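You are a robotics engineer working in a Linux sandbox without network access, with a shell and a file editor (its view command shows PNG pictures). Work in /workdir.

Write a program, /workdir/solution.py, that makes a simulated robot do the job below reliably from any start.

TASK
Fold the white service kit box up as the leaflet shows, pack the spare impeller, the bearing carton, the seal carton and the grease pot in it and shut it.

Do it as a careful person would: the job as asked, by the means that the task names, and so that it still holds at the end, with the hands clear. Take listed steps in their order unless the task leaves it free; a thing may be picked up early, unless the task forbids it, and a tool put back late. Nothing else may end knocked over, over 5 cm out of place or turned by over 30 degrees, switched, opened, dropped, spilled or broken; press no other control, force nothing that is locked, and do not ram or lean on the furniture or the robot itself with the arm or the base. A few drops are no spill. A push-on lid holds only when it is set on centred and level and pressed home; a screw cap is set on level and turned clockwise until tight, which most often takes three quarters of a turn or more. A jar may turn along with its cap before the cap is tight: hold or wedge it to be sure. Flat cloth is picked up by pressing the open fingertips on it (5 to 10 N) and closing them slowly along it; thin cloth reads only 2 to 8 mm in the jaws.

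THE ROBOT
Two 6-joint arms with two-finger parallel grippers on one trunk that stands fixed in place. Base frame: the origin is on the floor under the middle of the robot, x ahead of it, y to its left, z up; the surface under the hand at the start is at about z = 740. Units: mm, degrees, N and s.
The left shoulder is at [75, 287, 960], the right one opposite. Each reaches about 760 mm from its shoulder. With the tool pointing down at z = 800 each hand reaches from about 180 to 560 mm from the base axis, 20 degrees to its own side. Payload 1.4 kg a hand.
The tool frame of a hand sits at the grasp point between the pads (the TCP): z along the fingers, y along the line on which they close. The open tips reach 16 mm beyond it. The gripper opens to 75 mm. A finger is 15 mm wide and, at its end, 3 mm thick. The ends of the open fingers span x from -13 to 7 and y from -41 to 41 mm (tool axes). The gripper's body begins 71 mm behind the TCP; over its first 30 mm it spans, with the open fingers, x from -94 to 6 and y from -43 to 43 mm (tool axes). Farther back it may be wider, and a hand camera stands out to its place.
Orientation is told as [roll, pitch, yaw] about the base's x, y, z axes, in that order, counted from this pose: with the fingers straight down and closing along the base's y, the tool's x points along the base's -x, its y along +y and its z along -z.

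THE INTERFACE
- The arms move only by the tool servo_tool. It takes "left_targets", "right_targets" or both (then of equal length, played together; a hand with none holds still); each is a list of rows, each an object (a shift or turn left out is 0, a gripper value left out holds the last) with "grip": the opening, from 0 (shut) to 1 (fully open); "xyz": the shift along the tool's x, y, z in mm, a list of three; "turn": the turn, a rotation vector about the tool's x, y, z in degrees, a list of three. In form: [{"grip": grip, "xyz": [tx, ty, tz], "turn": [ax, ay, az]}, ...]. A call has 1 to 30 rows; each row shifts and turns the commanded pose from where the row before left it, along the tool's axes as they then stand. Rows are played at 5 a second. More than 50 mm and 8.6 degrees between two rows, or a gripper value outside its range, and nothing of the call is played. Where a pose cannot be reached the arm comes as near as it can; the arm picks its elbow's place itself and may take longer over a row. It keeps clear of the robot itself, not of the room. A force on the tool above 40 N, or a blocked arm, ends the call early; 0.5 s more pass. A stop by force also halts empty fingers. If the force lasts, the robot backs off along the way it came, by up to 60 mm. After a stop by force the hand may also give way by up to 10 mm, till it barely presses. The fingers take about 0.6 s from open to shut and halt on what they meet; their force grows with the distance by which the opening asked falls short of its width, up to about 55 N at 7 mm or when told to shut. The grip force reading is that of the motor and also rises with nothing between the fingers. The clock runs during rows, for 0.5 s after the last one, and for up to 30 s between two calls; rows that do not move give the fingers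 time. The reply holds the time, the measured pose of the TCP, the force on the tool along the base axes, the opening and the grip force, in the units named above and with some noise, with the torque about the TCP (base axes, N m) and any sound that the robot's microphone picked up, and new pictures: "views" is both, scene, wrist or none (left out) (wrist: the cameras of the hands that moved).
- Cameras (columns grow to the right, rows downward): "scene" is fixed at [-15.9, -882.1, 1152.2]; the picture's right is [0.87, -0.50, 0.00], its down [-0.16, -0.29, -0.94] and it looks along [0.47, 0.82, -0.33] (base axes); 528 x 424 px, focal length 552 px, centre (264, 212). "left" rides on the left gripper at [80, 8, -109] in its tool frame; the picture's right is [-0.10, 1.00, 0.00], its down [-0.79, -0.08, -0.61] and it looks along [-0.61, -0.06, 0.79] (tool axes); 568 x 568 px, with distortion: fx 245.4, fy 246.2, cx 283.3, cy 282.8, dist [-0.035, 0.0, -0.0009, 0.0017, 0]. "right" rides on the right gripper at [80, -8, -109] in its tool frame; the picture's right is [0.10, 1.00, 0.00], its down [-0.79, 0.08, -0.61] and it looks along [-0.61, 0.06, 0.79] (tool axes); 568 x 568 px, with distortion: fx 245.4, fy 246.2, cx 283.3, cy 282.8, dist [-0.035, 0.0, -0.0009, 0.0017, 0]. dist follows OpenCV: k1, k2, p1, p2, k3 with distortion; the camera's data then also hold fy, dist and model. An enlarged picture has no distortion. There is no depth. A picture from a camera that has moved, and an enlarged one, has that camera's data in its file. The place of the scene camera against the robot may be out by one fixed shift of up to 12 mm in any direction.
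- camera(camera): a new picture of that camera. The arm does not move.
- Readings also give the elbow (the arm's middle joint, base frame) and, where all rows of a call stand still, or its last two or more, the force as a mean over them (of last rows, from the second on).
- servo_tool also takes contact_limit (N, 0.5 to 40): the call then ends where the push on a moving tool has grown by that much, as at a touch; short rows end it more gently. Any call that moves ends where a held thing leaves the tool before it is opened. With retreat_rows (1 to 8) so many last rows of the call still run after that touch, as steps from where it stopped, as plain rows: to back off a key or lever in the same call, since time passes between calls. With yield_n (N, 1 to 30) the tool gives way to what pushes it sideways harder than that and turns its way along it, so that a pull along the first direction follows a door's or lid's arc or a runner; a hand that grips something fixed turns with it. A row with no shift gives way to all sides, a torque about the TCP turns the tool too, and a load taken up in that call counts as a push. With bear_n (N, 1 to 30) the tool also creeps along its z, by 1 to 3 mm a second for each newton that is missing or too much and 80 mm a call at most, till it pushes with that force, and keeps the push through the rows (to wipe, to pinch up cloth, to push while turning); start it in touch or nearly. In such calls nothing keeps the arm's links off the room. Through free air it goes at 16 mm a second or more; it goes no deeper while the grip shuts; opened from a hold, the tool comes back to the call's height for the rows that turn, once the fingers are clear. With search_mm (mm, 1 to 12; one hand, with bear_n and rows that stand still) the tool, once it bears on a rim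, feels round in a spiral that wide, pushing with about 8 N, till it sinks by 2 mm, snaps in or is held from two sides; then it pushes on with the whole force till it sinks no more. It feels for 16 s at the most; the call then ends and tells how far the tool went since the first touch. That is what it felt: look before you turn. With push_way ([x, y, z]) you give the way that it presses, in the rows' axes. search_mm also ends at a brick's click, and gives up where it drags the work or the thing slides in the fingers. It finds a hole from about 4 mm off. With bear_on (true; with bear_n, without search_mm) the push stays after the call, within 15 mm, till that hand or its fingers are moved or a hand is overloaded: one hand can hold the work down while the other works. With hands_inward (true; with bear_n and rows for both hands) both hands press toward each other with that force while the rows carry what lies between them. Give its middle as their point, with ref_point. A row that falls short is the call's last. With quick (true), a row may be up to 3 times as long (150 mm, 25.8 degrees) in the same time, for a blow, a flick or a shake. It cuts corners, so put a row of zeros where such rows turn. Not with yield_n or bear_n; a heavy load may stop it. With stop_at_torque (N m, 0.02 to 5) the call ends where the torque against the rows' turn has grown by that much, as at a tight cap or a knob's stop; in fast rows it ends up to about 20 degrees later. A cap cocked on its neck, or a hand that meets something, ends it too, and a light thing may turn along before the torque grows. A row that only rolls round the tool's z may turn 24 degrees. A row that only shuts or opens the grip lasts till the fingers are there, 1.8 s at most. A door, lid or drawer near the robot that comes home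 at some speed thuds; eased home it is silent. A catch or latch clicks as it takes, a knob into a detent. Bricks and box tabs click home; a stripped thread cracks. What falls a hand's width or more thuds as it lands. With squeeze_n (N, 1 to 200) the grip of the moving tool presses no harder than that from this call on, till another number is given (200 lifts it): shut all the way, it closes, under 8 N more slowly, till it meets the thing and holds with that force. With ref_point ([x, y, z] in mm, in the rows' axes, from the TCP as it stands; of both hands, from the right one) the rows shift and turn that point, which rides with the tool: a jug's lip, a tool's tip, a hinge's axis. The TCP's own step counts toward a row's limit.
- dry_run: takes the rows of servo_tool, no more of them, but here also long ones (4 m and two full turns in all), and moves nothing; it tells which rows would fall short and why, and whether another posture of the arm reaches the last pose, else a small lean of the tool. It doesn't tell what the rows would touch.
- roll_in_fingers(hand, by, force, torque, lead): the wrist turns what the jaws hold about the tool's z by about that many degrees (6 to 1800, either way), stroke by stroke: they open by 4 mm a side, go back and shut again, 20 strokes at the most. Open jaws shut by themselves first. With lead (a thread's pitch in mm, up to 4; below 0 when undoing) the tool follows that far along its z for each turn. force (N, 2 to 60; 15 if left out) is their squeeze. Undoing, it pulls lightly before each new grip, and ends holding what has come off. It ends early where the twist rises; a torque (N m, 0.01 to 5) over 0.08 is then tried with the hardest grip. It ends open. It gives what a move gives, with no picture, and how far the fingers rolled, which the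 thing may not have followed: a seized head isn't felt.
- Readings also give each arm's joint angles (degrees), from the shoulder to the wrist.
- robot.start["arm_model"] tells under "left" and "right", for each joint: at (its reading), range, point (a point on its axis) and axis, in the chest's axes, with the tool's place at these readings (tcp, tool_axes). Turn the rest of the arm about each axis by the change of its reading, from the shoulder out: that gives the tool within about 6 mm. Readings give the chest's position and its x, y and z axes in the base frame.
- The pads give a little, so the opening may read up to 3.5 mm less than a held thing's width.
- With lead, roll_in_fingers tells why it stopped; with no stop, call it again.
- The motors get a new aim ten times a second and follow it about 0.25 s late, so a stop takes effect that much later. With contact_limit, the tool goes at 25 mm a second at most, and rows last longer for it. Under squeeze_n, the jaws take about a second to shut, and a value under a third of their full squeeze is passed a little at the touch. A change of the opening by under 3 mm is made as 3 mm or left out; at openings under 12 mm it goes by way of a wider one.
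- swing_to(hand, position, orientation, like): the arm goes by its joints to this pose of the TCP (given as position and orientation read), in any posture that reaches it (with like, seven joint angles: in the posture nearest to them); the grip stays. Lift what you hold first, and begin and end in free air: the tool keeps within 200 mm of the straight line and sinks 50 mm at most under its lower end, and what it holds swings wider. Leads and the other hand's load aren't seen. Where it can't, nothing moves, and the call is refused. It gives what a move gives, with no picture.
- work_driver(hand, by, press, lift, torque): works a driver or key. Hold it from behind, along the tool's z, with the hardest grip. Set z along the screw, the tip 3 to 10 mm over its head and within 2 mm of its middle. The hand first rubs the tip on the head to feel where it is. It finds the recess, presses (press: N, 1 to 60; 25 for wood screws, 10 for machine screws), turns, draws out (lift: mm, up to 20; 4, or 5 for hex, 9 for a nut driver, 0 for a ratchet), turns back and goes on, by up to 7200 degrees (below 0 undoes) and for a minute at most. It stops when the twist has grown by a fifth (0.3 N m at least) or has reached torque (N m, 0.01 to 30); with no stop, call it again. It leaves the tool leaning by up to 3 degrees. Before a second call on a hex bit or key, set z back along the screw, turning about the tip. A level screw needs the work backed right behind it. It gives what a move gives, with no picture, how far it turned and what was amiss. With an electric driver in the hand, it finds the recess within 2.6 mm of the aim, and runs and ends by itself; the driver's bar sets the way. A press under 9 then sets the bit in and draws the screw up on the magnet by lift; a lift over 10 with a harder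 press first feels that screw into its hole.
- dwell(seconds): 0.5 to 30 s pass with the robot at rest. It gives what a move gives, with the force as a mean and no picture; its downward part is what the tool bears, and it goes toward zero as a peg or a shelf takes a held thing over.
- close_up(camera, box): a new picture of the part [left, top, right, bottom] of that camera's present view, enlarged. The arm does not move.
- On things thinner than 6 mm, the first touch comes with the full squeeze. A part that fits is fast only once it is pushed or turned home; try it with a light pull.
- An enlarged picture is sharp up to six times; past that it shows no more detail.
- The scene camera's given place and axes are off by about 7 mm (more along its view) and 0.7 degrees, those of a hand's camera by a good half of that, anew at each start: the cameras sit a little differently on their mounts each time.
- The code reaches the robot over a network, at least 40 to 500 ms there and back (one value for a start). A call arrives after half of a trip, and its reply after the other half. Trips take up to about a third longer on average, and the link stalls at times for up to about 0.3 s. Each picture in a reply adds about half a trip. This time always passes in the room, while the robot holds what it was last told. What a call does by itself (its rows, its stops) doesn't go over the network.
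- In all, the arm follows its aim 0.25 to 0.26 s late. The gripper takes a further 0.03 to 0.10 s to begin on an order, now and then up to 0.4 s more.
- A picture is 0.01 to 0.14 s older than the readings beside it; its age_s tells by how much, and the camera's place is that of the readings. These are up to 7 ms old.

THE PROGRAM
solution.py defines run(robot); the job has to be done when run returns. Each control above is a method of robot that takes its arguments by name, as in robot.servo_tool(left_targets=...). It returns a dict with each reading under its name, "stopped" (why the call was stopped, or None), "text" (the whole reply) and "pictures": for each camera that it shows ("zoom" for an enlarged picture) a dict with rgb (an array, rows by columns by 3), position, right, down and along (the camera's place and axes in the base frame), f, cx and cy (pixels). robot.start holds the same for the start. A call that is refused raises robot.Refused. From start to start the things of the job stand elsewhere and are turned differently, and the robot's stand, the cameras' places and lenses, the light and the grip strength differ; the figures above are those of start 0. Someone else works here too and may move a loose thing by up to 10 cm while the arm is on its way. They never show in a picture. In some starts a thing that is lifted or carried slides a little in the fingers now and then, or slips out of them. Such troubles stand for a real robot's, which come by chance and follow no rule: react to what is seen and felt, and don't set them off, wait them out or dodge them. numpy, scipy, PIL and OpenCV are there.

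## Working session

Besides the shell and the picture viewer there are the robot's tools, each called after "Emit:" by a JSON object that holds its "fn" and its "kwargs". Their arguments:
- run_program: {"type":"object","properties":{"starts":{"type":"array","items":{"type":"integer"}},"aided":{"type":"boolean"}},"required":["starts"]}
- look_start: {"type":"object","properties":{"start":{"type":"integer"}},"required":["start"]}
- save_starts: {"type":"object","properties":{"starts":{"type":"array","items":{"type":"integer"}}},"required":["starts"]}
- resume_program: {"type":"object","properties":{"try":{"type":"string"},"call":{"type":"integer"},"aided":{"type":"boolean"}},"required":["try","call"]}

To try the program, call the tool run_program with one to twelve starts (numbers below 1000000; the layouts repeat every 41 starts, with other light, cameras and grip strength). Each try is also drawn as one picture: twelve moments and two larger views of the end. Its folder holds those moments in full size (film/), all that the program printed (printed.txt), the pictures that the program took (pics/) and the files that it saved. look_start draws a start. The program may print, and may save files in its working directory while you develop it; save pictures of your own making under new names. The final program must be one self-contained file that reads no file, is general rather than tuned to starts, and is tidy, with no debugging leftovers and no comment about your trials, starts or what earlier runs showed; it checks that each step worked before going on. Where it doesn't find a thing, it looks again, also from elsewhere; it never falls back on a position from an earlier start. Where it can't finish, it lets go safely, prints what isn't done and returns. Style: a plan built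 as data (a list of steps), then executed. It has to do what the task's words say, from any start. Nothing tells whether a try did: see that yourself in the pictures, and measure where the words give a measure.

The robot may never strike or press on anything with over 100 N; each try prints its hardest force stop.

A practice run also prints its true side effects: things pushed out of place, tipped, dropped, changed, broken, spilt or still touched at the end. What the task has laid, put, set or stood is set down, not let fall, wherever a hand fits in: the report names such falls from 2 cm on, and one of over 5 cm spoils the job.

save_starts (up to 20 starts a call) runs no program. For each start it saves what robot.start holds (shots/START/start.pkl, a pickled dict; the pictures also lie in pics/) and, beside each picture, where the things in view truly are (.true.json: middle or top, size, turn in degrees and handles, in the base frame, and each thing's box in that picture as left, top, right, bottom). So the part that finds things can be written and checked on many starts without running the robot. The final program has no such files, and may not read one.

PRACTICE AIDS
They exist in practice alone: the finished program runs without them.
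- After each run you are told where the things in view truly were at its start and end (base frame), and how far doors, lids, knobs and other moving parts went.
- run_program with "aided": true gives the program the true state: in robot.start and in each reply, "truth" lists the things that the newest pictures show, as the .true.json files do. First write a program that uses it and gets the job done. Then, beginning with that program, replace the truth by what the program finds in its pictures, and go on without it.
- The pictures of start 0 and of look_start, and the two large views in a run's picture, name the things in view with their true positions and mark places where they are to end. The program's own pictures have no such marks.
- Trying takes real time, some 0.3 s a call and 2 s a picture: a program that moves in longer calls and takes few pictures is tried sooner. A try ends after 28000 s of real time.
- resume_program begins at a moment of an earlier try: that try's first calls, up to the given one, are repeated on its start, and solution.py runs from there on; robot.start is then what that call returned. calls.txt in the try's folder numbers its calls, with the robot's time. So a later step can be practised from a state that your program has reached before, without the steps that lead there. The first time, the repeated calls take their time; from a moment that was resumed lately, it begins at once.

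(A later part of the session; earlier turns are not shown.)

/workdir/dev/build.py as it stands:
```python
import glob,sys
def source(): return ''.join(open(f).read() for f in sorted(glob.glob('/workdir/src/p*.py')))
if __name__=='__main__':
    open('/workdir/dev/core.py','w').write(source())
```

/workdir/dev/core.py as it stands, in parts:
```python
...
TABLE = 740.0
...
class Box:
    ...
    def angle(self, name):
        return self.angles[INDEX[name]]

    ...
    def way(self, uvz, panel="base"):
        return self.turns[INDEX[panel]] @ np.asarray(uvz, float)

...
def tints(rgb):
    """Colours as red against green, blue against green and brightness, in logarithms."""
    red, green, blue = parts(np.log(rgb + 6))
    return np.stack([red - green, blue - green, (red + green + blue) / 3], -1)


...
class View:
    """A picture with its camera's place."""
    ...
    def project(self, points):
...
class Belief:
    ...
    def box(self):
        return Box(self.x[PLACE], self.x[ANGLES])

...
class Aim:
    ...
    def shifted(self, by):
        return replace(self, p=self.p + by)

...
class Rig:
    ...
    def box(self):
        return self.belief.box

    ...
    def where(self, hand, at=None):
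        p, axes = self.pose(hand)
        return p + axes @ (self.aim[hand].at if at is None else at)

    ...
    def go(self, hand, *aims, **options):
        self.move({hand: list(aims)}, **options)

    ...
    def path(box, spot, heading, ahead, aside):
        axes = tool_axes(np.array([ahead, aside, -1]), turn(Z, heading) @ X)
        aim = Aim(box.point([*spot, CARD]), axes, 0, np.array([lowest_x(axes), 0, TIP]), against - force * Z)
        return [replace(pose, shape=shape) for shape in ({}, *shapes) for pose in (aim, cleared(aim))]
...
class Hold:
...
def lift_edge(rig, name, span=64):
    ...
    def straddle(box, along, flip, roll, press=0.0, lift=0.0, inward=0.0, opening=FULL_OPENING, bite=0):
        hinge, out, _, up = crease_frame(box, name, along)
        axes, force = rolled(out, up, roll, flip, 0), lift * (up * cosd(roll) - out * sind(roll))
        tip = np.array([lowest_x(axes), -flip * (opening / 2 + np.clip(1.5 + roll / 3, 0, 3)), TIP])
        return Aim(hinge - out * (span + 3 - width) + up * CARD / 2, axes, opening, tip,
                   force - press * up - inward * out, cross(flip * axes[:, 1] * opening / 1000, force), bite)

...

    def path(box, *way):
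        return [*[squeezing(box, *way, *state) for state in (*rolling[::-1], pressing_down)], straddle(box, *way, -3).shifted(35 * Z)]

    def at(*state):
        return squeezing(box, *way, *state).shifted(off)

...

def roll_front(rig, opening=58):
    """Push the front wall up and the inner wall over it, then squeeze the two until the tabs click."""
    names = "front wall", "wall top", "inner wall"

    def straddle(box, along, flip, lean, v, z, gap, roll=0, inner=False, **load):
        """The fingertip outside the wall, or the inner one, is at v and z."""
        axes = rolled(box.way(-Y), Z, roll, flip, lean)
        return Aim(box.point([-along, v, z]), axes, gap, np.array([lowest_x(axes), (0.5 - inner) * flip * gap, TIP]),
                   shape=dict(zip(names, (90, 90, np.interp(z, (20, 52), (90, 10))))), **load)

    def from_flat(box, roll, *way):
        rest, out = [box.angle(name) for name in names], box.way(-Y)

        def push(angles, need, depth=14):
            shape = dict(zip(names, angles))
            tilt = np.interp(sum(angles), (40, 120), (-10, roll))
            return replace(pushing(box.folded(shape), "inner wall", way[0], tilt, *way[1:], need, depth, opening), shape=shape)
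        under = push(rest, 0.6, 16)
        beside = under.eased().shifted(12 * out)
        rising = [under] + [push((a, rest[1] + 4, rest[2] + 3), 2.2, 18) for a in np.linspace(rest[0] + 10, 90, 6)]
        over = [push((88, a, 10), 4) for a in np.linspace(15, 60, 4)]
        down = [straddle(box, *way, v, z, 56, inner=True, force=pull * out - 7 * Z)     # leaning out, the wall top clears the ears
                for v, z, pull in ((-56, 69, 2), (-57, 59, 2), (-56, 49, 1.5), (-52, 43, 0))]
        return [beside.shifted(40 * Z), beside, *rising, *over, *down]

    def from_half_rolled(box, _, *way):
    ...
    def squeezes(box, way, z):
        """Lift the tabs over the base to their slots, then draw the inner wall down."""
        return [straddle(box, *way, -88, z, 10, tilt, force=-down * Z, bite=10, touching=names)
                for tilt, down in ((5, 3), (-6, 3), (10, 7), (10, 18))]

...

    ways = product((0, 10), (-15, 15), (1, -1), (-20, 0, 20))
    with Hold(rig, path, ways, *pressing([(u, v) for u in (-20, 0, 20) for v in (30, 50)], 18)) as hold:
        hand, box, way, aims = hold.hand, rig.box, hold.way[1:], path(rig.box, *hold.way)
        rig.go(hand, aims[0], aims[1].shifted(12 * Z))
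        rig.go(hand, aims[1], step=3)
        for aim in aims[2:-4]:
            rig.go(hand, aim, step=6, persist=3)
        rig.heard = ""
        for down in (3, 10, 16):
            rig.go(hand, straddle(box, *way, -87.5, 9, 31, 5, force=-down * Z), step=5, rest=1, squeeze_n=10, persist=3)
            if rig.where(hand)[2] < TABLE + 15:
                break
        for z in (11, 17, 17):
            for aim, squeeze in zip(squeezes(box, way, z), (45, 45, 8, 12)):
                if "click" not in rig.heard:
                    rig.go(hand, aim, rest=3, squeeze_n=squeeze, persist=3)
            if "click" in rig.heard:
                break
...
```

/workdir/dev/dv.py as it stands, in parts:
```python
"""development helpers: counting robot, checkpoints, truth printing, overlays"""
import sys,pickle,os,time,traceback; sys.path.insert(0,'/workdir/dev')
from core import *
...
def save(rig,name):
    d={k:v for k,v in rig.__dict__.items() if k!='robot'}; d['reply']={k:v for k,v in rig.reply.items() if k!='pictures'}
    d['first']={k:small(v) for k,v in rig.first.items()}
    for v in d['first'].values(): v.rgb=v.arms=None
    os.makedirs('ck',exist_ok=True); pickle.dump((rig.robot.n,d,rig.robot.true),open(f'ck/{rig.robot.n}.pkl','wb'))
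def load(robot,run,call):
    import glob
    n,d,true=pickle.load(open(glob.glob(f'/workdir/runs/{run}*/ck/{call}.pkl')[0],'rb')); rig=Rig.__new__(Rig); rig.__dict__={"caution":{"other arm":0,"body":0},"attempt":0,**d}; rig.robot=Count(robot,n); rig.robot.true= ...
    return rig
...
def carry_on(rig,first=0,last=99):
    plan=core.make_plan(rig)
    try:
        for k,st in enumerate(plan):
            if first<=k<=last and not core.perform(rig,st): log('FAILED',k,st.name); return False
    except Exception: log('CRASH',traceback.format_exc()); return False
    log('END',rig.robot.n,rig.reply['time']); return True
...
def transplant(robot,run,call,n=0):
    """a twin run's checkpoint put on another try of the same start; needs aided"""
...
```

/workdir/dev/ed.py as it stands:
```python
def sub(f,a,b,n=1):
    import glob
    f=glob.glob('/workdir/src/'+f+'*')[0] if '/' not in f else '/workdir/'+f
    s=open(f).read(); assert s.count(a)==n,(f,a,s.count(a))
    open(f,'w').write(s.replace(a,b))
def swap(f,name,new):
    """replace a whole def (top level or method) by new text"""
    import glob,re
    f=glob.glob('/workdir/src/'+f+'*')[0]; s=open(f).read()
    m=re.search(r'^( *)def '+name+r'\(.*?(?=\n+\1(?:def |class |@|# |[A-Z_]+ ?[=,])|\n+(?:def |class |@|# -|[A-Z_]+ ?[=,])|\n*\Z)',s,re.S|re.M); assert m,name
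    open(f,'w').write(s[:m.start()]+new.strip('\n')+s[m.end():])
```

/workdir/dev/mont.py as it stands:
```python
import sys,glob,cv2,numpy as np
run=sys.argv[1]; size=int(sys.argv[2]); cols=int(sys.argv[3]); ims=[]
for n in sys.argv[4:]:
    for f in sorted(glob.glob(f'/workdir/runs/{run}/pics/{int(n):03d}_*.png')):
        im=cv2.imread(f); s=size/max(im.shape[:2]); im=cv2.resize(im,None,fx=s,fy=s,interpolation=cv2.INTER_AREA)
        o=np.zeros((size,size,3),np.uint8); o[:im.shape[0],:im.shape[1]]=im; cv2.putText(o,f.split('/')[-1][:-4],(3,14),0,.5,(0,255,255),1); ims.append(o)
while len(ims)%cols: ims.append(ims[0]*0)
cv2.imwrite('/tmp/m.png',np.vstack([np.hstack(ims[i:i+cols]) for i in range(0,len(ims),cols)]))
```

```bash
cd /workdir; ls runs | tail -40 | tr '\n' ' '; echo; for s in 71 45 54 63 84 85 86 88 89 90; do echo "== $s"; d=$(ls -d runs/099_start${s}* | head -1); sed -n '/STEP.*roll/,/SEEN/p' $d/log.txt | grep roll_fron | sed 's/ roll_fron//; s/ r-\?[0-9]*,-\?[0-9]*,-\?[0-9]* F/ F/g' | sed -n '12,22p' | cut -c1-140; done
```

```text
091_start54 091_start55 091_start56 091_start57 091_start58 091_start59 091_start60 091_start61 091_start62 091_start63 092_start60 093_start63 094_start64 094_start65 094_start66 094_start67 094_start71 094_start76 094_start81 094_start82 094_start84 094_start85 094_start86 094_start87 095_start71 096_start71 097_start71 098_start71 099_start45 099_start54 099_start57 099_start60 099_start63 099_start71 099_start84 099_start85 099_start86 099_start88 099_start89 099_start90 
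== 71
398 r@-16,-55,82 e-1,2,-2 F3,4,-2 w58/0 WT=38
399 r@-16,-48,72 e-1,1,-1 F1,3,-3 w58/0 WT=52
400 r@-18,-59,64 e-3,-3,-5 F-1,-1,-6 w55/0 WT=65 IW=11 FW=86 LFE=91 RFE=90
401 r@-18,-60,53 e-3,-3,-6 F0,-1,-6 w55/1 WT=86 IW=12 FW=82 LFE=89 LS=88 RS=88
402 r@-18,-59,49 e-3,-3,-0 F1,-2,-10 w55/0 WT=93 LS=90 RS=90
403 r@-18,-59,46 e-3,-7,3 F2,4,-12 w55/0 WT=88 IW=24
404 r@-13,-91,14 e2,-4,5 F2,3,-6 w29/3 IW=58 FW=90 WT=98
405 r@-14,-88,14 e1,0,3 F0,1,-3 w9/36 IW=111 WT=69 LS=89
406 r@-13,-88,13 e2,0,2 F-4,-6,-2 w9/46 IW=112 WT=67
407 r@-13,-90,13 e2,-2,2 F0,3,-7 w13/12 IW=101 WT=79
408 r@-14,-89,13 e1,-1,2 F0,3,-19 w13/14
== 45
354 r@-13,-56,81 e2,1,-2 F1,5,-3 w57/0 WT=37
355 r@-13,-48,71 e2,1,-3 F1,2,-4 w57/0 WT=54
356 r@-14,-57,63 e1,-1,-6 F-2,-3,-5 w58/1 WT=72 FW=82 LFE=88 LS=85 RFE=88
357 r@-14,-56,56 e1,1,-3 F0,-3,-7 w58/2 WT=78 IW=18 LS=86
358 r@-14,-56,47 e1,0,-2 F-1,-1,-8 w58/1 WT=90 LS=90 RS=90
359 r@-14,-56,44 e1,-4,1 F0,2,-11 w57/0 WT=86 IW=28
360 r@-11,-91,14 e4,-4,5 F3,4,-8 w30/3 IW=59 FW=90 WT=98 LFE=91 RFE=90
361 r@-11,-89,13 e4,-1,2 F0,2,-4 w9/34 IW=110 WT=70 LS=89
362 r@-11,-88,13 e4,0,2 F-4,-6,-2 w9/46 IW=113 WT=67
363 r@-11,-90,13 e4,-2,2 F1,5,-8 w14/12 IW=101 WT=80
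364 r@-12,-79,69 e3,5,3 F0,0,-0 w0/44
== 54
315 l@-15,-57,83 e0,1,-1 F-1,5,-2 w57/0 WT=36
316 l@-15,-49,74 e0,0,-0 F-2,4,-3 w57/0 WT=51 LFE=96
317 l@-10,-70,67 e5,-14,-2 F1,-1,-6 w58/0 WT=57 IW=10 FW=86 LFE=90 RFE=90
318 l@-9,-66,54 e6,-9,-5 F1,-2,-8 w58/0 WT=84 IW=11 FW=84 RS=88 LS=88
319 l@-10,-66,49 e5,-10,0 F0,0,-11 w58/0 WT=94 RS=90 LS=90
320 l@-10,-65,48 e5,-13,5 F-2,5,-13 w57/0 IW=16
321 l@-17,-90,15 e-2,-2,6 F-2,3,-6 w30/2 IW=56 FW=90 WT=98
322 l@-17,-87,15 e-2,1,4 F1,0,-2 w9/35 IW=111 WT=69
323 l@-17,-87,14 e-2,1,3 F5,-8,-2 w9/47 IW=113 WT=67
324 l@-17,-89,13 e-2,-1,2 F-1,4,-7 w13/10 IW=101 WT=80
325 l@-16,-79,71 e-1,5,5 F-1,2,0 w0/44
== 63
399 l@17,-58,79 e2,-1,-5 F-2,5,-4 w58/0 box387,28,741,-180,0 WT=38
400 l@16,-51,69 e1,-1,-5 F0,4,-4 w58/0 WT=56
401 l@17,-65,64 e2,-9,-5 F2,-2,-4 w55/0 WT=75 IW=10 FW=78 RFE=91 LFE=90
402 l@17,-65,53 e2,-8,-6 F0,-2,-7 w55/0 WT=92 FW=77 RFE=93 RS=90 LS=90
403 l@17,-64,52 e2,-8,3 F-1,1,-14 w55/0 IW=12
404 l@17,-64,52 e2,-12,9 F-3,5,-17 w54/0 IW=15
405 l@15,-90,14 e0,-2,5 F0,2,-7 w31/3 IW=59 FW=90 WT=98 RFE=91
406 l@14,-87,13 e-1,1,2 F0,3,-3 w9/44 IW=111 WT=69 RFE=90
407 l@13,-87,13 e-2,1,2 F2,-4,-5 w9/43 IW=113 WT=66
408 l@12,-90,13 e-3,-2,2 F-1,3,-11 w14/10 IW=101 WT=80
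409 l@19,-80,64 e4,4,-2 F-1,0,-1 w0/36
== 84
332 r@-13,-54,79 e2,3,-4 F2,5,-2 w58/0 WT=40
333 r@-13,-49,70 e2,1,-4 F1,3,-3 w58/0 WT=54 LFE=94
334 r@-20,-59,60 e-5,-3,-9 F-1,-2,-6 w55/1 WT=67 IW=10
335 r@-20,-61,51 e-5,-4,-8 F-1,-2,-5 w55/0 WT=88 FW=86 LFE=91 LS=88 RFE=90 RS=88
336 r@-20,-61,46 e-5,-5,-3 F1,-1,-11 w55/0 WT=94 IW=15 LS=90 RS=90
337 r@-20,-56,34 e-5,-4,-9 F1,0,-5 w55/0 WT=98 FW=89 IW=28
338 r@-14,-91,9 e1,-4,-0 F3,3,-6 w30/3 IW=61
339 r@-14,-89,9 e1,-1,-2 F-2,2,-1 w9/44 FW=90 IW=110 WT=70
340 r@-14,-88,8 e1,0,-3 F-3,-8,0 w9/46 WT=69
341 r@-14,-91,8 e1,-3,-3 F1,5,-8 w14/12 IW=101 WT=79
342 r@-17,-82,64 e-2,2,-2 F2,1,0 w0/38 IW=99
== 85
380 l@15,-57,82 e0,0,-2 F-1,4,-4 w57/0 WT=37
381 l@15,-49,71 e0,0,-2 F-1,2,-4 w57/0 WT=54 RFE=92 LFE=92
382 l@17,-61,63 e2,-5,-6 F1,0,-5 w58/0 WT=72 IW=11 FW=83 RFE=91 LFE=90
383 l@17,-63,53 e2,-6,-6 F1,-1,-6 w58/1 WT=91 FW=79 RS=89 LS=89
384 l@18,-62,51 e3,-6,2 F-1,0,-11 w58/0 WT=93 IW=12
385 l@17,-63,50 e2,-11,7 F-1,4,-14 w57/0 WT=89 IW=19
386 l@14,-90,13 e-1,-2,4 F-2,3,-6 w30/3 IW=57 FW=90 WT=98 LS=91
387 l@14,-88,12 e-1,0,1 F1,2,-3 w9/42 box384,21,741,179,0 IW=111 WT=69
388 l@14,-87,11 e-1,1,0 F4,-6,-0 w10/43 IW=114 WT=66 RFE=90
389 l@13,-90,12 e-2,-2,1 F-1,4,-9 w13/11 IW=101 WT=80
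390 l@19,-80,67 e4,4,1 F-2,1,0 w0/36
== 86
432 r@-12,-54,86 e3,3,2 F2,5,-2 w58/0 WT=35
433 r@-12,-47,76 e3,3,2 F0,2,-4 w58/0 WT=50 LFE=93 RFE=92
434 r@-16,-66,65 e-1,-10,-4 F-1,0,-7 w55/0 WT=54 IW=10
435 r@-16,-66,57 e-1,-9,-2 F-1,-1,-9 w55/0 WT=73 FW=89
436 r@-17,-66,50 e-2,-10,1 F0,-1,-8 w55/0 WT=94 RS=90 LS=90
437 r@-16,-65,47 e-1,-13,4 F2,4,-11 w55/0 WT=97 IW=13
439 r@-10,-91,12 e5,-3,3 F1,4,-8 w30/4
440 r@-10,-88,12 e5,0,1 F0,2,-4 w9/43 IW=110 WT=70 LFE=90 LS=89
441 r@-10,-87,11 e5,1,-0 F-5,-6,-2 w10/46 RFE=90
442 r@-10,-89,11 e5,-1,-0 F0,4,-7 w14/8 IW=101 WT=80
443 r@-15,-80,66 e0,3,-0 F2,0,0 w0/44 WT=78
== 88
360 l@12,-55,82 e-3,3,-2 F-2,4,-3 w58/0 WT=38
361 l@12,-47,72 e-3,2,-2 F-1,3,-3 w58/0 WT=53 LFE=92
362 l@17,-67,65 e2,-11,-4 F2,-2,-5 w55/0 WT=64 IW=10 FW=83 LFE=90
363 l@17,-66,53 e2,-9,-6 F1,-1,-7 w55/0 WT=90 FW=80 RS=88 LS=88
364 l@16,-67,52 e1,-11,3 F-1,0,-13 w55/0 WT=94 RS=90 LS=90
365 l@17,-66,50 e2,-14,7 F-4,4,-20 w54/0 WT=92 IW=15
366 l@10,-89,17 e-5,-1,8 F-2,2,-7 w31/3 IW=53 FW=90 WT=98 LS=91
367 l@10,-88,5 e-5,-1,-4 F0,2,-6 w31/3 IW=58
368 l@10,-88,6 e-5,0,-5 F1,0,2 w9/41 IW=111 WT=69 RS=88
369 l@14,-88,4 e-1,0,-7 F5,-9,4 w10/44 box387,33,741,-179,0 IW=113 WT=67
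370 l@14,-91,6 e-1,-3,-5 F0,4,-6 w14/10 IW=102 WT=78
== 89
345 l@14,-58,79 e-1,-1,-5 F-2,5,-3 w58/0 WT=38
346 l@14,-51,68 e-1,-1,-5 F-1,3,-4 w58/0 WT=56 RS=88
347 l@16,-65,60 e1,-9,-9 F1,-1,-5 w55/1 WT=78 IW=11 FW=78
348 l@15,-66,51 e0,-9,-8 F1,-1,-8 w55/1 WT=94 FW=76 RS=90 LS=90
349 l@15,-66,51 e0,-10,2 F-1,1,-14 w55/0
350 l@15,-66,50 e0,-14,7 F-4,6,-19 w54/0 WT=92 IW=15
351 l@11,-91,9 e-4,-3,0 F-2,3,-6 w30/5 IW=60 FW=90 WT=97
352 l@11,-88,10 e-4,0,-1 F0,2,-4 w9/36 box395,27,741,-178,0 IW=111 WT=69
353 l@10,-87,9 e-5,1,-2 F6,-7,-2 w10/47 IW=113 WT=67
354 l@11,-90,9 e-4,-2,-2 F-1,4,-9 w14/12 IW=101 WT=80
355 l@15,-82,64 e0,2,-2 F-2,0,-0 w0/42
== 90
356 l@15,-56,81 e0,1,-2 F-1,4,-3 w58/0 WT=37
357 l@15,-50,72 e0,0,-1 F-1,3,-4 w58/0 WT=52 RFE=94
358 l@18,-62,63 e3,-6,-6 F2,-1,-6 w55/0 WT=72 IW=11 FW=82 RFE=91 LFE=90
359 l@17,-63,53 e2,-6,-6 F1,-2,-6 w55/1 WT=90 FW=80 RS=89 LS=89
360 l@17,-62,51 e2,-6,2 F-1,-1,-12 w55/0 WT=93 IW=13 RS=90 LS=90
361 l@18,-62,49 e3,-10,6 F-3,4,-16 w54/0 WT=88 IW=21
362 l@13,-89,12 e-2,-2,3 F-2,4,-6 w31/3 IW=56 FW=90 WT=98
363 l@13,-88,12 e-2,0,1 F2,2,-3 w9/37 box381,22,741,180,0 IW=110 WT=70
364 l@13,-87,11 e-2,1,-0 F4,-6,-1 w10/46 IW=112 WT=68
365 l@13,-90,12 e-2,-2,1 F0,4,-7 w14/10 box381,22,741,-180,0 IW=101 WT=80
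366 l@17,-80,67 e2,4,1 F-1,0,-1 w0/43 box381,22,741,180,0 IW=100
```

```bash
cd /workdir; for r in 091_start60 091_start63 092_start60 093_start63 095_start71 096_start71; do echo "== $r"; d=$(ls -d runs/${r}* | head -1); sed -n '/STEP.*roll/,/SEEN/p' $d/log.txt | grep roll_fron | sed 's/ roll_fron//; s/ r-\?[0-9]*,-\?[0-9]*,-\?[0-9]* F/ F/g' | sed -n '9,21p' | cut -c1-140; done; grep -n "down = \[straddle" -A1 dev/sol_088.py; grep -n "def make_panels" -A32 src/p1_geometry.py
```

```text
== 091_start60
337 l@13,-81,92 e-2,5,-2 F-2,3,0 w58/0 FW=91
338 l@13,-73,91 e-2,4,-5 F-1,4,-0 w58/0 IW=10 WT=12 FW=92 RFE=104 LFE=107
339 l@13,-66,88 e-2,1,-3 F0,5,-2 w58/0 IW=13 WT=18 RFE=108 LFE=115
340 l@12,-56,80 e-3,1,-4 F-2,4,-3 w58/0 WT=35
341 l@12,-49,70 e-3,1,-4 F-1,2,-4 w58/0 WT=51
342 l@12,-46,57 e-3,2,-2 F-1,-3,-10 w55/1 WT=60 IW=25 LFE=106 RS=84
343 l@12,-46,53 e-3,2,4 F0,0,-13 w55/0 WT=63 IW=29 RS=85 LS=85
344 l@12,-47,51 e-3,1,8 F-1,2,-15 w55/0 WT=57 IW=40 RFE=106
345 l@11,-90,7 e-4,-3,-2 F-1,2,-4 w31/3 IW=83 FW=90 WT=74 RFE=92 LFE=92 RS=88 LS=88
346 l@11,-89,6 e-4,-1,-5 F1,3,-0 w9/39 IW=112 WT=68 RFE=90 LFE=90
347 l@11,-88,5 e-4,0,-6 F5,-6,1 w9/46 IW=116 WT=64
348 l@11,-92,6 e-4,-4,-5 F-1,4,-6 w14/13
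349 l@11,-91,6 e-4,-3,-5 F0,4,-18 w14/14
== 091_start63
424 l@13,-80,92 e-2,8,-2 F-1,3,-0 w58/0 IW=6 WT=7 FW=91
425 l@13,-70,90 e-2,7,-6 F-1,5,-0 w58/0 IW=10 WT=12 FW=92 RFE=105 LFE=110
426 l@13,-64,87 e-2,3,-5 F-1,5,-2 w58/0 box391,25,741,-179,0 IW=13 WT=19 RFE=108 LFE=118
427 l@13,-56,81 e-2,1,-3 F-2,4,-3 w58/0 WT=33 RFE=110 LS=82
428 l@12,-48,70 e-3,2,-4 F-2,4,-4 w58/0 WT=52 LFE=114
429 l@12,-46,61 e-3,2,2 F1,-4,-7 w55/1 WT=65 IW=14 RS=83 LFE=106 LS=84
430 l@12,-46,55 e-3,2,6 F-1,0,-14 w55/0 WT=56 IW=34 RFE=108
431 l@12,-46,55 e-3,2,12 F-2,2,-19 w55/0 IW=37 RS=84
432 l@14,-84,48 e-1,3,39 F-9,4,-31 w34/9 IW=68 WT=38 RFE=104 LFE=102 LS=85
433 l@13,-84,48 e-2,4,39 F-10,2,-34 w34/9 IW=70 FW=91 RS=86
434 l@6,-68,50 e0,0,0 F-2,1,-8 w34/7 WT=40 RFE=103
== 092_start60
== 093_start63
== 095_start71
356 r@-13,-79,97 e2,8,3 F3,4,0 w58/0 FW=90 RFE=90
357 r@-13,-71,95 e2,6,-0 F1,5,1 w58/0 IW=10 WT=12 RFE=93
358 r@-13,-62,91 e2,5,-0 F1,5,-2 w58/0 IW=13 WT=21 LFE=95 RFE=100
359 r@-13,-52,82 e2,5,-1 F0,4,-3 w58/0 WT=37
360 r@-13,-46,74 e2,4,1 F0,4,-3 w58/0 WT=50 LFE=97
361 r@-16,-56,67 e-1,0,-2 F0,-2,-5 w55/0 WT=56 IW=12 RFE=93
362 r@-16,-60,57 e-1,-3,-2 F-1,-2,-7 w55/1 WT=74 IW=13 FW=86 LFE=93 LS=86 RFE=91
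363 r@-16,-61,49 e-1,-5,-0 F1,-1,-10 w55/0 WT=93 FW=84 LFE=90 RFE=89 LS=90 RS=90
364 r@-16,-61,47 e-1,-9,4 F2,4,-12 w55/0 WT=91 IW=19
365 r@-10,-89,13 e5,-2,4 F2,4,-6 w29/3 IW=58 FW=90 WT=98 LFE=91
366 r@-10,-87,13 e5,1,2 F0,1,-2 w9/35 IW=111 WT=69 LFE=90
367 r@-10,-85,13 e5,3,2 F-6,-8,-2 w10/48 IW=112 WT=67
368 r@-10,-88,12 e5,0,1 F0,4,-7 w13/9 IW=101 WT=79 LS=89
== 096_start71
337 r@-12,-80,96 e3,9,2 F3,3,0 w58/0 IW=6 WT=7 FW=91
338 r@-13,-71,94 e2,7,-1 F1,5,0 w58/0 IW=9 WT=11 FW=92 LFE=104 RFE=107
339 r@-13,-62,91 e2,4,0 F1,5,-2 w58/0 IW=13 WT=18 LFE=108 RFE=114
340 r@-13,-52,82 e2,5,-2 F1,4,-2 w58/0 WT=35
341 r@-13,-45,73 e2,4,-0 F2,2,-4 w58/0 WT=49
342 r@-16,-65,64 e-1,-9,-5 F-1,-1,-6 w55/0 WT=54 IW=10 LFE=100 RFE=99
343 r@-16,-64,62 e-1,-7,3 F0,-1,-11 w55/0 WT=56 IW=12
344 r@-17,-62,57 e-2,-6,8 F2,0,-14 w55/0 WT=54 IW=31 LS=83
345 r@-17,-63,55 e-2,-11,12 F4,6,-19 w54/0 IW=37
346 r@-11,-90,14 e4,-2,5 F1,2,-4 w31/2 IW=69 FW=90 WT=86 LFE=92 RFE=92 LS=89 RS=89
347 r@-11,-87,14 e4,1,3 F-1,2,-3 w9/39 IW=112 WT=68 LFE=90 RFE=90
348 r@-10,-86,13 e5,2,2 F-4,-6,-2 w9/47 IW=115 WT=64
349 r@-10,-89,13 e5,-1,2 F1,4,-8 w13/11 IW=111 WT=69
1840:        down = [straddle(box, *way, -48, z, 56, inner=True, force=pull * out - 7 * Z) for z, pull in ((59, 2), (49, 1.5), (43, 0))]
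1841-        return [beside.shifted(40 * Z), beside, *rising, *over, *down]
338:def make_panels():
339-    panels = [
340-        Panel("base", None, both_ways([(96.5, -86.6), (96.5, 86.5)]), (0, 1, 2, 3)),
341-        Panel("front wall", "base", both_ways([(96.5, -86.6), (96.5, -137.7)]), (0, 2)),
342-        Panel("wall top", "front wall", both_ways([(94.5, -137.7), (94, -144.5)]), (0, 2)),
343-        Panel("inner wall", "wall top", both_ways([(94, -144.5), (90.8, -192.8)])),
344-        Panel("back wall", "base", both_ways([(96.5, 86.5), (96.5, 137.5)]), (0, 2)),
345-        Panel("lid", "back wall", both_ways([(92, 137.5), (92, 300.4)]), (0, 1, 2, 3)),
346-        Panel("flap", "lid", both_ways([(86.7, 300.4), (75.1, 343)]))]
347-    wing = [(92, 294), (92, 143), (99.7, 145.5), (108.1, 151.1), (116.9, 160.4), (125.1, 173.4),
348-            (134.2, 190.6), (134.1, 277.7)]
349-    ear = [(145.4, 83), (98.7, 83), (98.7, 142.2), (135.7, 142.2), (145.4, 122)]
350-    for name, s in (("right", 1), ("left", -1)):
351-        panels += [
352-            Panel(name + " side", "base", np.array([(96.5, -83), (96.5, 83), (147.4, 83), (147.4, -83)]) * [s, 1], (0, 1, 3)),
353-            Panel(name + " front ear", name + " side", np.array(ear) * [s, -1]),
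354-            Panel(name + " back ear", name + " side", np.array(ear) * [s, 1]),
355-            Panel(name + " wing", "lid", np.array(wing) * [s, 1])]
356-    return panels
357-
358-
359-PANELS = make_panels()
360-INDEX = {panel.name: i for i, panel in enumerate(PANELS)}
361-PANEL = {panel.name: panel for panel in PANELS}
362-RIM_NORMALS = np.array([np.resize(panel.normals, (8, 3)).T for panel in PANELS])
363-RIM_LEVELS = np.array([np.resize((panel.corners * panel.normals).sum(1), 8) for panel in PANELS])
364-
365-
366-class Box:
367-    """The box with its place on the table (x, y, yaw), its creases' angles and the panel on which it lies."""
368-
369-    def __init__(self, place, angles, lying="base"):
370-        self.place, self.angles = np.array(place, float), np.array(angles, float)
```

```bash
cd /workdir; cp -r src dev/src_ctx15a; cat > /tmp/e1.py <<'E'
import sys; sys.path.insert(0,'/workdir/dev')
from ed import sub
sub('p4','''        down = [straddle(box, *way, v, z, 56, inner=True, force=pull * out - 7 * Z)     # leaning out, the wall top clears the ears
                for v, z, pull in ((-56, 69, 2), (-57, 59, 2), (-56, 49, 1.5), (-52, 43, 0))]
        return [beside.shifted(40 * Z), beside, *rising, *over, *down]
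''','''        return [beside.shifted(40 * Z), beside, *rising, *over, straddle(box, *way, -48, 61, 56, inner=True, force=-7 * Z)]

    def creasing(box, way, pull):
        """Let the wall spring out from between the sides, then press the wall top down over the ears."""
        return [straddle(box, *way, v - 2 * pull, z, 56, inner=True, force=share * (pull * box.way(-Y) - 7 * Z))
                for v, z, share in ((-51, 72, 0.2), (-51, 62, 0.85), (-51, 54, 1), (-49, 46, 1))]
''')
sub('p4','''    def path(box, *way):
        begun = sum(box.angle(name) for name in names) > 125
        return (from_half_rolled if begun else from_flat)(box, *way) + squeezes(box, way[1:], 9)

''','''    def path(box, *way):
        return (from_half_rolled if begun else from_flat)(box, *way) + squeezes(box, way[1:], 9)

    begun = sum(rig.box.angle(name) for name in names) > 125
''')
sub('p4','''        rig.heard = ""
        for down in (3, 10, 16):
''','''        for pull in () if begun else (1, 2, 0.5):
            for aim in creasing(box, way, pull):
                rig.go(hand, aim, step=5, persist=3)
            if rig.where(hand)[2] < TABLE + 54:
                break
        rig.heard = ""
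        for down in (3, 10, 16):
''')
E
python3 /tmp/e1.py; python3 dev/build.py; cat > solution.py <<'E'
import sys; sys.path.insert(0,'/workdir/dev')
from dv import *
def run(robot):
    rig=transplant(robot,'095_start71',340,321)
    carry_on(rig,9,9)
E
```

```text
(no output)
```

Emit:
{"fn": "resume_program", "kwargs": {"try": "094_start71", "call": 321, "aided": true}}

```text
start 71: the program ran to its end; ended at 787 s after 37 calls; force stops 0; side effects: none; picture: runs/100_start71/film.png
truly, at the start (base frame, mm): white service kit box middle [425.0, -117.0, 741.0], turned 5.0 degrees; spare impeller middle [514.0, 319.0, 749.0], turned 44.0 degrees; white service kit box inside top [425.0, -115.0, 743.0], turned 5.0 degrees; bearing carton middle [613.0, 284.0, 748.0], turned 80.0 degrees; seal carton middle [614.0, -419.0, 749.0], turned -77.0 degrees; grease pot middle [506.0, -391.0, 749.0], turned -65.0 degrees; white service kit box left lid wing middle [295.0, 96.0, 741.0], turned to 0.0 degrees (shut 90.0, open 0.0); white service kit box left front ear middle [312.0, -239.0, 741.0], turned to -0.0 degrees (shut 90.0, open 0.0); white service kit box left side middle [303.0, -127.0, 741.0], turned to 0.0 degrees (shut 90.0, open 0.0); white service kit box lid middle [407.0, 102.0, 741.0], turned to 0.0 degrees (shut 90.0, open 0.0); white service kit box front wall middle [434.0, -229.0, 741.0], turned to -0.0 degrees (shut 90.0, open 0.0); white service kit box wall top middle [436.0, -258.0, 741.0], turned to -0.0 degrees (shut 90.0, open 0.0); white service kit box left back ear middle [294.0, -15.0, 741.0], turned to 0.0 degrees (shut 90.0, open 0.0); white service kit box lid flap middle [399.0, 204.0, 741.0], turned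 to 0.0 degrees (shut 90.0, open 0.0); white service kit box inner wall middle [438.0, -286.0, 741.0], turned to -0.0 degrees (shut 90.0, open 0.0); white service kit box back wall middle [416.0, -5.0, 741.0], turned to -0.0 degrees (shut 90.0, open 0.0)
truly, at the end (base frame, mm): white service kit box middle [400.0, -22.0, 741.0], turned -1.0 degrees; spare impeller middle [399.0, 467.0, 749.0], turned 136.0 degrees; white service kit box inside top [400.0, -20.0, 743.0], turned -1.0 degrees; bearing carton middle [493.0, 491.0, 748.0], turned 90.0 degrees; seal carton middle [614.0, -419.0, 749.0], turned -77.0 degrees; grease pot middle [506.0, -391.0, 749.0], turned -65.0 degrees; white service kit box lid flap middle [403.0, 300.0, 742.0], turned to 0.2 degrees (shut 90.0, open 0.0); white service kit box left lid wing middle [290.0, 202.0, 742.0], turned to 0.2 degrees (shut 90.0, open 0.0); white service kit box lid middle [402.0, 198.0, 742.0], turned to -0.2 degrees (shut 90.0, open 0.0); white service kit box wall top middle [399.0, -105.0, 793.0], turned to 85.0 degrees (shut 90.0, open 0.0); white service kit box left front ear middle [331.0, -105.0, 768.0], turned to 89.6 degrees (shut 90.0, open 0.0); white service kit box front wall middle [399.0, -109.0, 767.0], turned to 89.5 degrees (shut 90.0, open 0.0); white service kit box inner wall middle [399.0, -101.0, 768.0], turned to 94.1 degrees (shut 90.0, open 0.0); white service kit box left back ear middle [332.0, 62.0, 768.0], turned to 90.9 degrees (shut 90.0, open 0.0); white service kit box right lid wing middle [513.0, 200.0, 742.0], turned to 1.2 degrees (shut 90.0, open 0.0); white service kit box right front ear middle [466.0, -106.0, 768.0], turned to 89.6 degrees (shut 90.0, open 0.0)
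truly, parts that move: white service kit box left lid wing turns from 90 (shut) to 0 (open) degrees: 0 at the start, 0 to 0.2 on the way, 0.2 at the end; white service kit box left front ear turns from 90 (shut) to 0 (open) degrees: -0 at the start, -0 to 108.8 on the way, 89.6 at the end; white service kit box left side turns from 90 (shut) to 0 (open) degrees: 0 at the start, 0 to 90 on the way, 89 at the end; white service kit box lid turns from 90 (shut) to 0 (open) degrees: 0 at the start, -0.2 to 0 on the way, -0.2 at the end; white service kit box front wall turns from 90 (shut) to 0 (open) degrees: -0 at the start, -0 to 92.9 on the way, 89.5 at the end; white service kit box wall top turns from 90 (shut) to 0 (open) degrees: -0 at the start, -0.3 to 97.3 on the way, 85 at the end; white service kit box left back ear turns from 90 (shut) to 0 (open) degrees: 0 at the start, 0 to 91 on the way, 90.9 at the end; white service kit box lid flap turns from 90 (shut) to 0 (open) degrees: 0 at the start, 0 to 0.2 on the way, 0.2 at the end
```

```bash
cd /workdir; dev/rr 10
```

```text
/workdir/runs/100_start71
337 r@-13,-80,95 e2,9,2 F2,3,1 w58/0 IW=6 WT=7 FW=91
338 r@-13,-70,94 e2,7,-1 F1,5,1 w58/0 IW=9 WT=11 FW=92 LFE=104 RFE=107
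339 r@-13,-63,91 e2,4,0 F2,5,-2 w58/0 IW=13 WT=17 LFE=109 RFE=114
340 r@-13,-51,82 e2,5,-2 F1,3,-3 w58/0 WT=35
341 r@-13,-46,74 e2,3,1 F1,2,-4 w58/0 WT=47
342 r@-14,-43,62 e1,5,1 F0,-1,-6 w55/1 IW=19 WT=58 LFE=104 RFE=103
343 r@-13,-51,76 e2,2,4 F-1,0,-2 w55/0 IW=12 WT=48 FW=90 LFE=95 RFE=94
344 r@-15,-53,63 e0,0,1 F0,-2,-6 w55/0 WT=58 IW=21 FW=88 LFE=94 LS=83
345 r@-15,-52,51 e0,1,-3 F-1,-2,-7 w55/1 WT=77 IW=22 FW=86 LFE=92 RFE=92 LS=87 RS=87
346 r@-16,-52,41 e-1,-1,-5 F0,-1,-8 w55/0 WT=92 IW=23 LFE=89 RFE=89 LS=90 RS=90
347 r@-11,-90,13 e4,-3,4 F1,4,-5 w30/3 IW=60 FW=89 WT=97
348 r@-11,-86,12 e4,2,1 F0,2,-2 w9/38 IW=109 FW=90 WT=71 LS=88 RS=88
349 r@-11,-86,12 e4,2,1 F-4,-7,-2 w10/47 IW=111 WT=69
SOUND 350 ['heard: click, click']
350 r@-11,-88,8 e4,0,-3 F0,4,-6 w13/12 IW=101 WT=79
351 r@-19,-81,63 e-4,3,-3 F1,1,0 w0/45 IW=100
352 r@-17,-78,53 e-2,6,-1 F2,0,-23 w0/44 WT=85 IW=94
353 r@-27,-78,93 e1,6,2 F0,1,2 w0/44
354 __exit__ l@-2,74,76 e6,4,-2 F1,1,1 w0/44
SEEN 358 t786 s0.86 FW=90/92 IW=94/92 LS=89 RS=89 WT=85/79 @400,-22,-1 d-14,-2,1
END 358 785.9
```

```bash
cd /workdir; bash dev/seg 099_start88 600 680 170 | grep -v "^[0-9]*tr " | head -60; echo; bash dev/seg 099_start89 620 720 170 | grep -v "^[0-9]*tr " | head -70; ls runs/099_start88/obs | tail -20
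```

```text
SEEN 600 t1375 s0.82 RFE=90/94 @389,31,-176 d-5,-5,-1
STEP 600 pack the seal carton
ITEM 602 seal r off1 @361,-450,740 d-13,-5 y-1 tilt0
603sh r@51,473,27 e1,0,-1 F0,1,-1 w75/0
604sh r@52,473,-3 e2,0,-3 F1,0,-5 w75/0
605sh r@52,474,-3 e2,0,-3 F1,1,-5 w75/0
606sh r@52,473,-3 e2,0,-3 F1,1,-5 w42/17
607sh r@50,476,39 e0,3,-1 F-1,0,1 w42/16 sea376,-446,791,-89,1
611se r@45,30,14 e1,0,-1 F0,0,-1 w42/16 sea346,2,765,4,0
612se r@46,32,2 e2,2,-1 F-1,0,-6 w42/16 sea345,0,753,4,0
613se r@47,32,2 e3,2,-1 F0,0,-4 w42/16
614se r@48,32,2 e4,2,-1 F-1,1,-3 w55/0 box391,31,741,-176,0
615se r@45,30,85 e1,0,2 F-1,0,1 w55/0
ITEM 616 seal r off2 @340,-6,743 d-6,-6 y-1 tilt0
SEEN 619 t1421 s0.82 RFE=90/94 @391,31,-176 d-6,-6,-1
STEP 619 pack the grease pot
ITEM 621 grea r off1 @453,-451,740 d-14,-7 y-40 tilt0
622sh r@-35,484,24 e4,4,-4 F1,0,-1 w75/0
623sh r@-34,483,-3 e6,3,-3 F0,2,-4 w75/0
624sh r@-34,483,-3 e6,4,-3 F-2,3,-4 w75/0
625sh r@-35,485,-3 e4,6,-3 F0,0,-3 w44/16
626sh r@-40,487,41 e0,7,1 F0,0,1 w44/16 gre470,-444,793,11,0
SAYS 631 pack the grease pot: the grease pot is not in the fingers
632le r@-43,32,79 e1,2,-2 F3,4,-0 w23/0
633le r@-43,33,77 e0,1,-2 F4,2,-0 w37/0
634le r@-69,11,133 e-26,-21,-5 r-4,6,-1 F-2,-3,2 w37/0
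SEEN 637 t1458 s0.85 RFE=90/94 @391,31,-176 d-4,-5,-1
SAYS 652 pack the grease pot: the grease pot was not found
653le l@59,-432,224 e-2,-2,2 F-1,-1,0 w75/0 r@111,472,227 e-1,2,3 F1,-1,0 w75/0
654le r@111,471,228 e0,-1,1 F-1,-1,1 w75/0
655le r@122,463,284 e-1,2,-0 F0,0,2 w75/0
656le l@57,-435,223 e-1,-2,-2 F-1,-1,2 w75/0
657le l@71,-425,283 e0,-2,1 F0,0,1 w75/0
SEEN 661 t1497 s0.84 RFE=90/94 @391,31,-176 d-6,-6,-1
SAYS 676 pack the grease pot: the grease pot was not found
677le l@61,-440,226 e-1,-5,3 F0,-1,0 w75/0 r@117,473,226 e2,2,3 F0,-1,-0 w75/0
678le l@61,-445,230 e0,-5,3 F0,0,1 w75/0
679le l@74,-432,285 e1,-3,1 F1,0,1 w75/0
680le r@119,473,228 e2,0,3 F1,1,0 w75/0

620sh r@-145,508,37 e0,-2,-3 F0,0,1 w44/16 gre579,-475,787,-51,1
622se r@59,488,11 e-2,-1,-1 F-1,0,-0 w44/17 gre374,-471,760,-112,0
623se r@64,486,-1 e4,-3,-1 F-1,2,-9 w44/17 gre368,-469,749,-111,0
624se r@64,486,-1 e4,-3,-1 F-1,1,-7 w44/16
625se r@64,486,-1 e4,-3,-1 F-1,2,-6 w58/0
626se r@59,489,40 e-2,-1,0 F0,0,1 w59/0
ITEM 627 grea r off4 @362,-468,740 d-7,2 y21 tilt0
SEEN 630 t1306 s0.83 WT=84/92 @394,20,-176 d-9,1,1
ITEM 632 grea r off1 @363,-469,740 d-6,1 y21 tilt0
633sh r@62,486,26 e0,-1,-2 F0,0,-1 w75/0
634sh r@62,486,-2 e1,-1,-2 F-1,0,-5 w75/0
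635sh r@62,485,-2 e0,-1,-2 F-1,0,-7 w75/0
636sh r@61,486,-2 e0,-1,-2 F-1,0,-5 w44/17
637sh r@61,486,38 e0,-1,-2 F-1,0,2 w44/17 gre371,-470,789,-111,0
SAYS 643 pack the grease pot: the grease pot is not in the fingers
644le r@-41,27,79 e1,-2,-0 F-4,-3,0 w23/0
645le r@-40,26,78 e1,-1,-1 F-2,-4,-1 w37/0
646le r@-59,11,118 e-17,-15,-18 r-3,3,-1 F-1,-1,0 w37/0
SEEN 650 t1348 s0.81 WT=84/92 @394,20,-176 d-9,1,1
  choose ('right', ((84.9), 315, 40))
661to r@-7,602,76 e-4,-1,-0 F0,-1,2 w0/45 gre438,-586,762,-76,90
ITEM 661 grea r none @423,-579,740 d-15,7 y-14 tilt90
  choose ('right', ((103.5), 315, 40))
665to r@17,609,76 e-3,-1,0 F0,0,1 w0/42 gre416,-592,762,-76,90
ITEM 665 grea r none @401,-592,740 d-15,0 y-14 tilt90
  choose ('right', ((283.9), 270, 40))
669to r@6,611,75 e-1,2,-1 F-1,0,1 w0/45 gre445,-585,762,-76,90
ITEM 669 grea r none @440,-584,740 d-5,1 y-14 tilt90
  choose ('right', ((103.9), 315, 40))
674to r@9,611,76 e-5,1,-0 F0,0,1 w0/46 gre424,-592,762,-76,90
ITEM 674 grea r none @408,-591,740 d-16,1 y-14 tilt90
  choose ('right', ((104.4), 315, 40))
678to r@30,616,76 e-5,1,0 F0,0,1 w0/44 gre402,-600,762,-76,90
ITEM 678 grea r none @387,-599,740 d-15,1 y-14 tilt90
  choose ('right', ((-75.8), 270, 40))
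682to r@32,618,74 e-4,1,-2 F0,1,1 w0/41 gre419,-596,763,-76,90
ITEM 682 grea r none @413,-594,740 d-6,2 y-14 tilt90
  choose ('right', ((284.1), 270, 40))
686to r@3,615,74 e-3,2,-2 F-1,-1,2 w0/45 gre450,-588,762,-75,90
ITEM 686 grea r none @442,-588,740 d-8,0 y-15 tilt90
SAYS 686 pack the grease pot: the grease pot can't be made out
687le l@-3,-362,223 e-3,-1,-0 F-2,1,1 w75/0 r@0,617,73 e-3,2,-1 F-2,1,-0 w0/45
688le l@-3,-362,223 e0,0,-0 F-1,0,1 w75/0
689le l@11,-362,283 e-2,-1,3 F-1,-1,2 w75/0
690le r@-1,617,70 e-2,0,-2 F-3,2,-0 w14/0
691le r@-6,592,120 e-4,3,-2 F1,0,2 w14/0
SEEN 695 t1466 s0.81 WT=84/92 @394,20,-176 d-10,1,1
  choose ('right', ((105.6), 315, 40))
699to r@4,616,75 e-6,1,-1 F0,0,1 w0/42 gre428,-595,762,-74,90
ITEM 699 grea r none @412,-596,740 d-16,-1 y-16 tilt90
  choose ('right', ((105.6), 315, 40))
703to r@25,620,74 e-7,1,-2 F-1,0,2 w0/44 gre405,-602,762,-74,90
ITEM 703 grea r none @390,-602,740 d-15,0 y-16 tilt90
  choose ('right', ((285.5), 270, 40))
707to r@16,621,72 e-4,4,-4 F0,-1,1 w0/43 gre437,-593,762,-73,90
ITEM 707 grea r none @428,-592,740 d-9,1 y-17 tilt90
  choose ('right', ((107.7), 315, 40))
712to r@15,620,73 e-8,1,-3 F1,0,1 w0/45 gre416,-601,762,-71,90
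ITEM 712 grea r none @400,-601,740 d-16,-0 y-19 tilt90
  choose ('right', ((288.4), 270, 40))
716to r@5,619,72 e-4,3,-4 F0,0,1 w0/45 gre449,-589,762,-70,90
ITEM 716 grea r none @439,-589,740 d-10,-0 y-20 tilt90
  choose ('right', ((110.2), 315, 40))
0733.pkl
0757.pkl
0781.pkl
0805.pkl
0829.pkl
item0050.pkl
item0052.pkl
item0064.pkl
item0066.pkl
item0068.pkl
item0080.pkl
item0082.pkl
item0094.pkl
item0565.pkl
item0578.pkl
item0583.pkl
item0597.pkl
item0602.pkl
item0616.pkl
item0621.pkl
```

```bash
cd /workdir; python3 dev/mont.py 099_start88 500 3 842 850 861; ls runs/099_start88/pics | tail -30 | tr '\n' ' '
```

```text
848_left.json 848_left.png 850_right.json 850_right.png 858_zoom.json 858_zoom.png 859_zoom.json 859_zoom.png 860_left.json 860_left.png 861_right.json 861_right.png 862_scene.json 862_scene.png 864_left.json 864_left.png 866_right.json 866_right.png 868_left.json 868_left.png 870_right.json 870_right.png 872_left.json 872_left.png 874_right.json 874_right.png 882_zoom.json 882_zoom.png 883_zoom.json 883_zoom.png 
```

View /tmp/m.png

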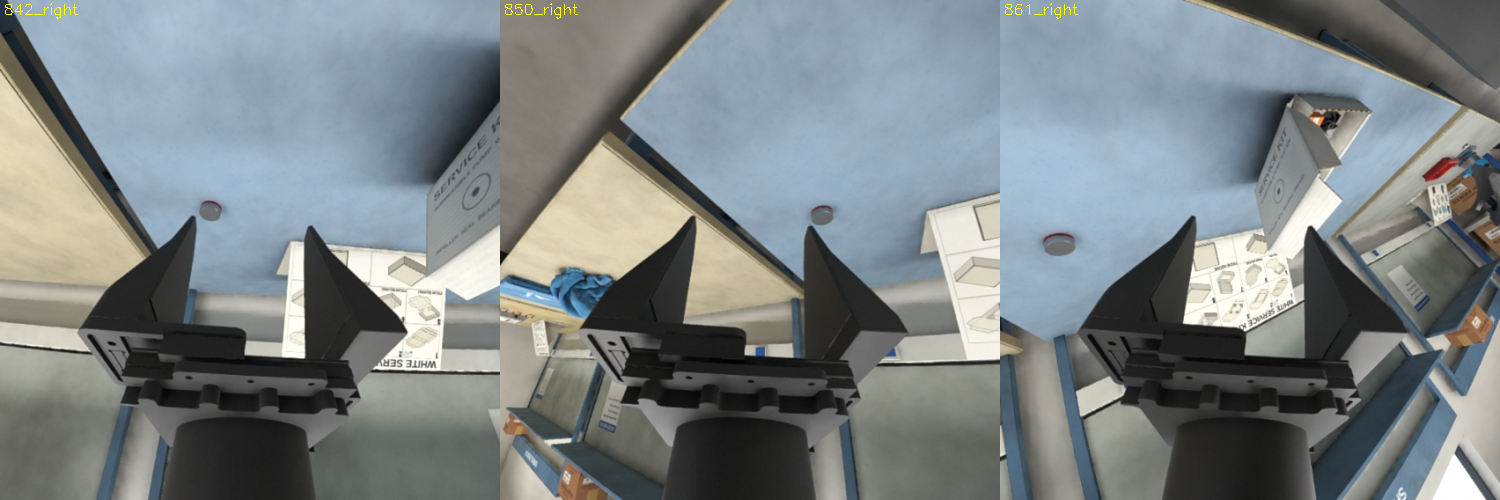

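```bash
cd /workdir; cat > /tmp/t1.py <<'E'
import sys,json; sys.path.insert(0,'/workdir/dev')
from dv import *
from PIL import Image
def pic(run,name):
    j=json.load(open(f'/workdir/runs/{run}/pics/{name}.json')); j['rgb']=np.array(Image.open(f'/workdir/runs/{run}/pics/{name}.png').convert('RGB')); return j
n,d,true=pickle.load(open('/workdir/runs/099_start88/ck/637.pkl','rb'))
out=[]
for name,(x,y) in (('842_right',(239,239)),('850_right',(366,244)),('861_right',(67,278)),('862_scene',None or (0,0))):
    j=pic('099_start88',name); v=View(j); v.table=d['first'][name[4:]].table
    if name.endswith('scene'): x,y=v.project(np.array([583,-469,758.])).astype(int)
    sh=tints(cv2.GaussianBlur(v.rgb,(0,0),.8))-v.table
    np.set_printoptions(precision=2)
    print(name,x,y); print(sh[y-14:y+14:2,x])
    out.append(cv2.resize(j['rgb'][max(y-25,0):y+25,x-25:x+25],(400,400),interpolation=cv2.INTER_CUBIC))
Image.fromarray(np.hstack(out)).save('/tmp/m.png')
E
python3 /tmp/t1.py
```

```text
842_right 239 239
[[ 0.02 -0.01 -0.12]
 [ 0.12 -0.01 -0.3 ]
 [ 0.49  0.01 -0.96]
 [ 0.22  0.01 -0.61]
 [ 0.02  0.   -0.55]
 [ 0.04 -0.04 -0.52]
 [ 0.09 -0.1  -0.48]
 [ 0.11 -0.11 -0.48]
 [ 0.11 -0.1  -0.49]
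 [ 0.11 -0.11 -0.51]
 [ 0.11 -0.11 -0.51]
 [ 0.11 -0.11 -0.51]
 [ 0.08 -0.08 -0.5 ]
 [ 0.03 -0.03 -0.2 ]]
850_right 366 244
[[ 0.01 -0.   -0.15]
 [ 0.1  -0.01 -0.28]
 [ 0.4   0.02 -0.92]
 [ 0.23  0.01 -0.74]
 [ 0.02  0.01 -0.58]
 [ 0.03 -0.03 -0.5 ]
 [ 0.09 -0.09 -0.56]
 [ 0.1  -0.11 -0.56]
 [ 0.1  -0.11 -0.57]
 [ 0.1  -0.11 -0.57]
 [ 0.1  -0.11 -0.58]
 [ 0.1  -0.11 -0.59]
 [ 0.07 -0.07 -0.57]
 [ 0.02 -0.02 -0.21]]
861_right 67 278
[[ 0.19 -0.01 -0.46]
 [ 0.56  0.01 -1.12]
 [ 0.18  0.01 -0.67]
 [-0.    0.02 -0.5 ]
 [ 0.   -0.   -0.45]
 [ 0.07 -0.07 -0.44]
 [ 0.1  -0.12 -0.51]
 [ 0.11 -0.12 -0.51]
 [ 0.11 -0.12 -0.51]
 [ 0.11 -0.12 -0.52]
 [ 0.11 -0.12 -0.53]
 [ 0.11 -0.12 -0.53]
 [ 0.09 -0.11 -0.52]
 [ 0.03 -0.05 -0.32]]
862_scene 248 112
[[ 0.17 -0.18 -0.3 ]
 [ 0.08 -0.06 -0.02]
 [ 0.06 -0.04 -0.02]
 [ 0.06 -0.03 -0.03]
 [ 0.06 -0.03 -0.05]
 [ 0.07 -0.05 -0.05]
 [ 0.11 -0.08 -0.15]
 [ 0.18 -0.15 -0.52]
 [ 0.17 -0.15 -0.55]
 [ 0.14 -0.11 -0.24]
 [ 0.16 -0.12 -0.39]
 [ 0.26 -0.13 -0.56]
 [ 0.17 -0.06 -0.37]
 [ 0.06 -0.04 -0.06]]
```

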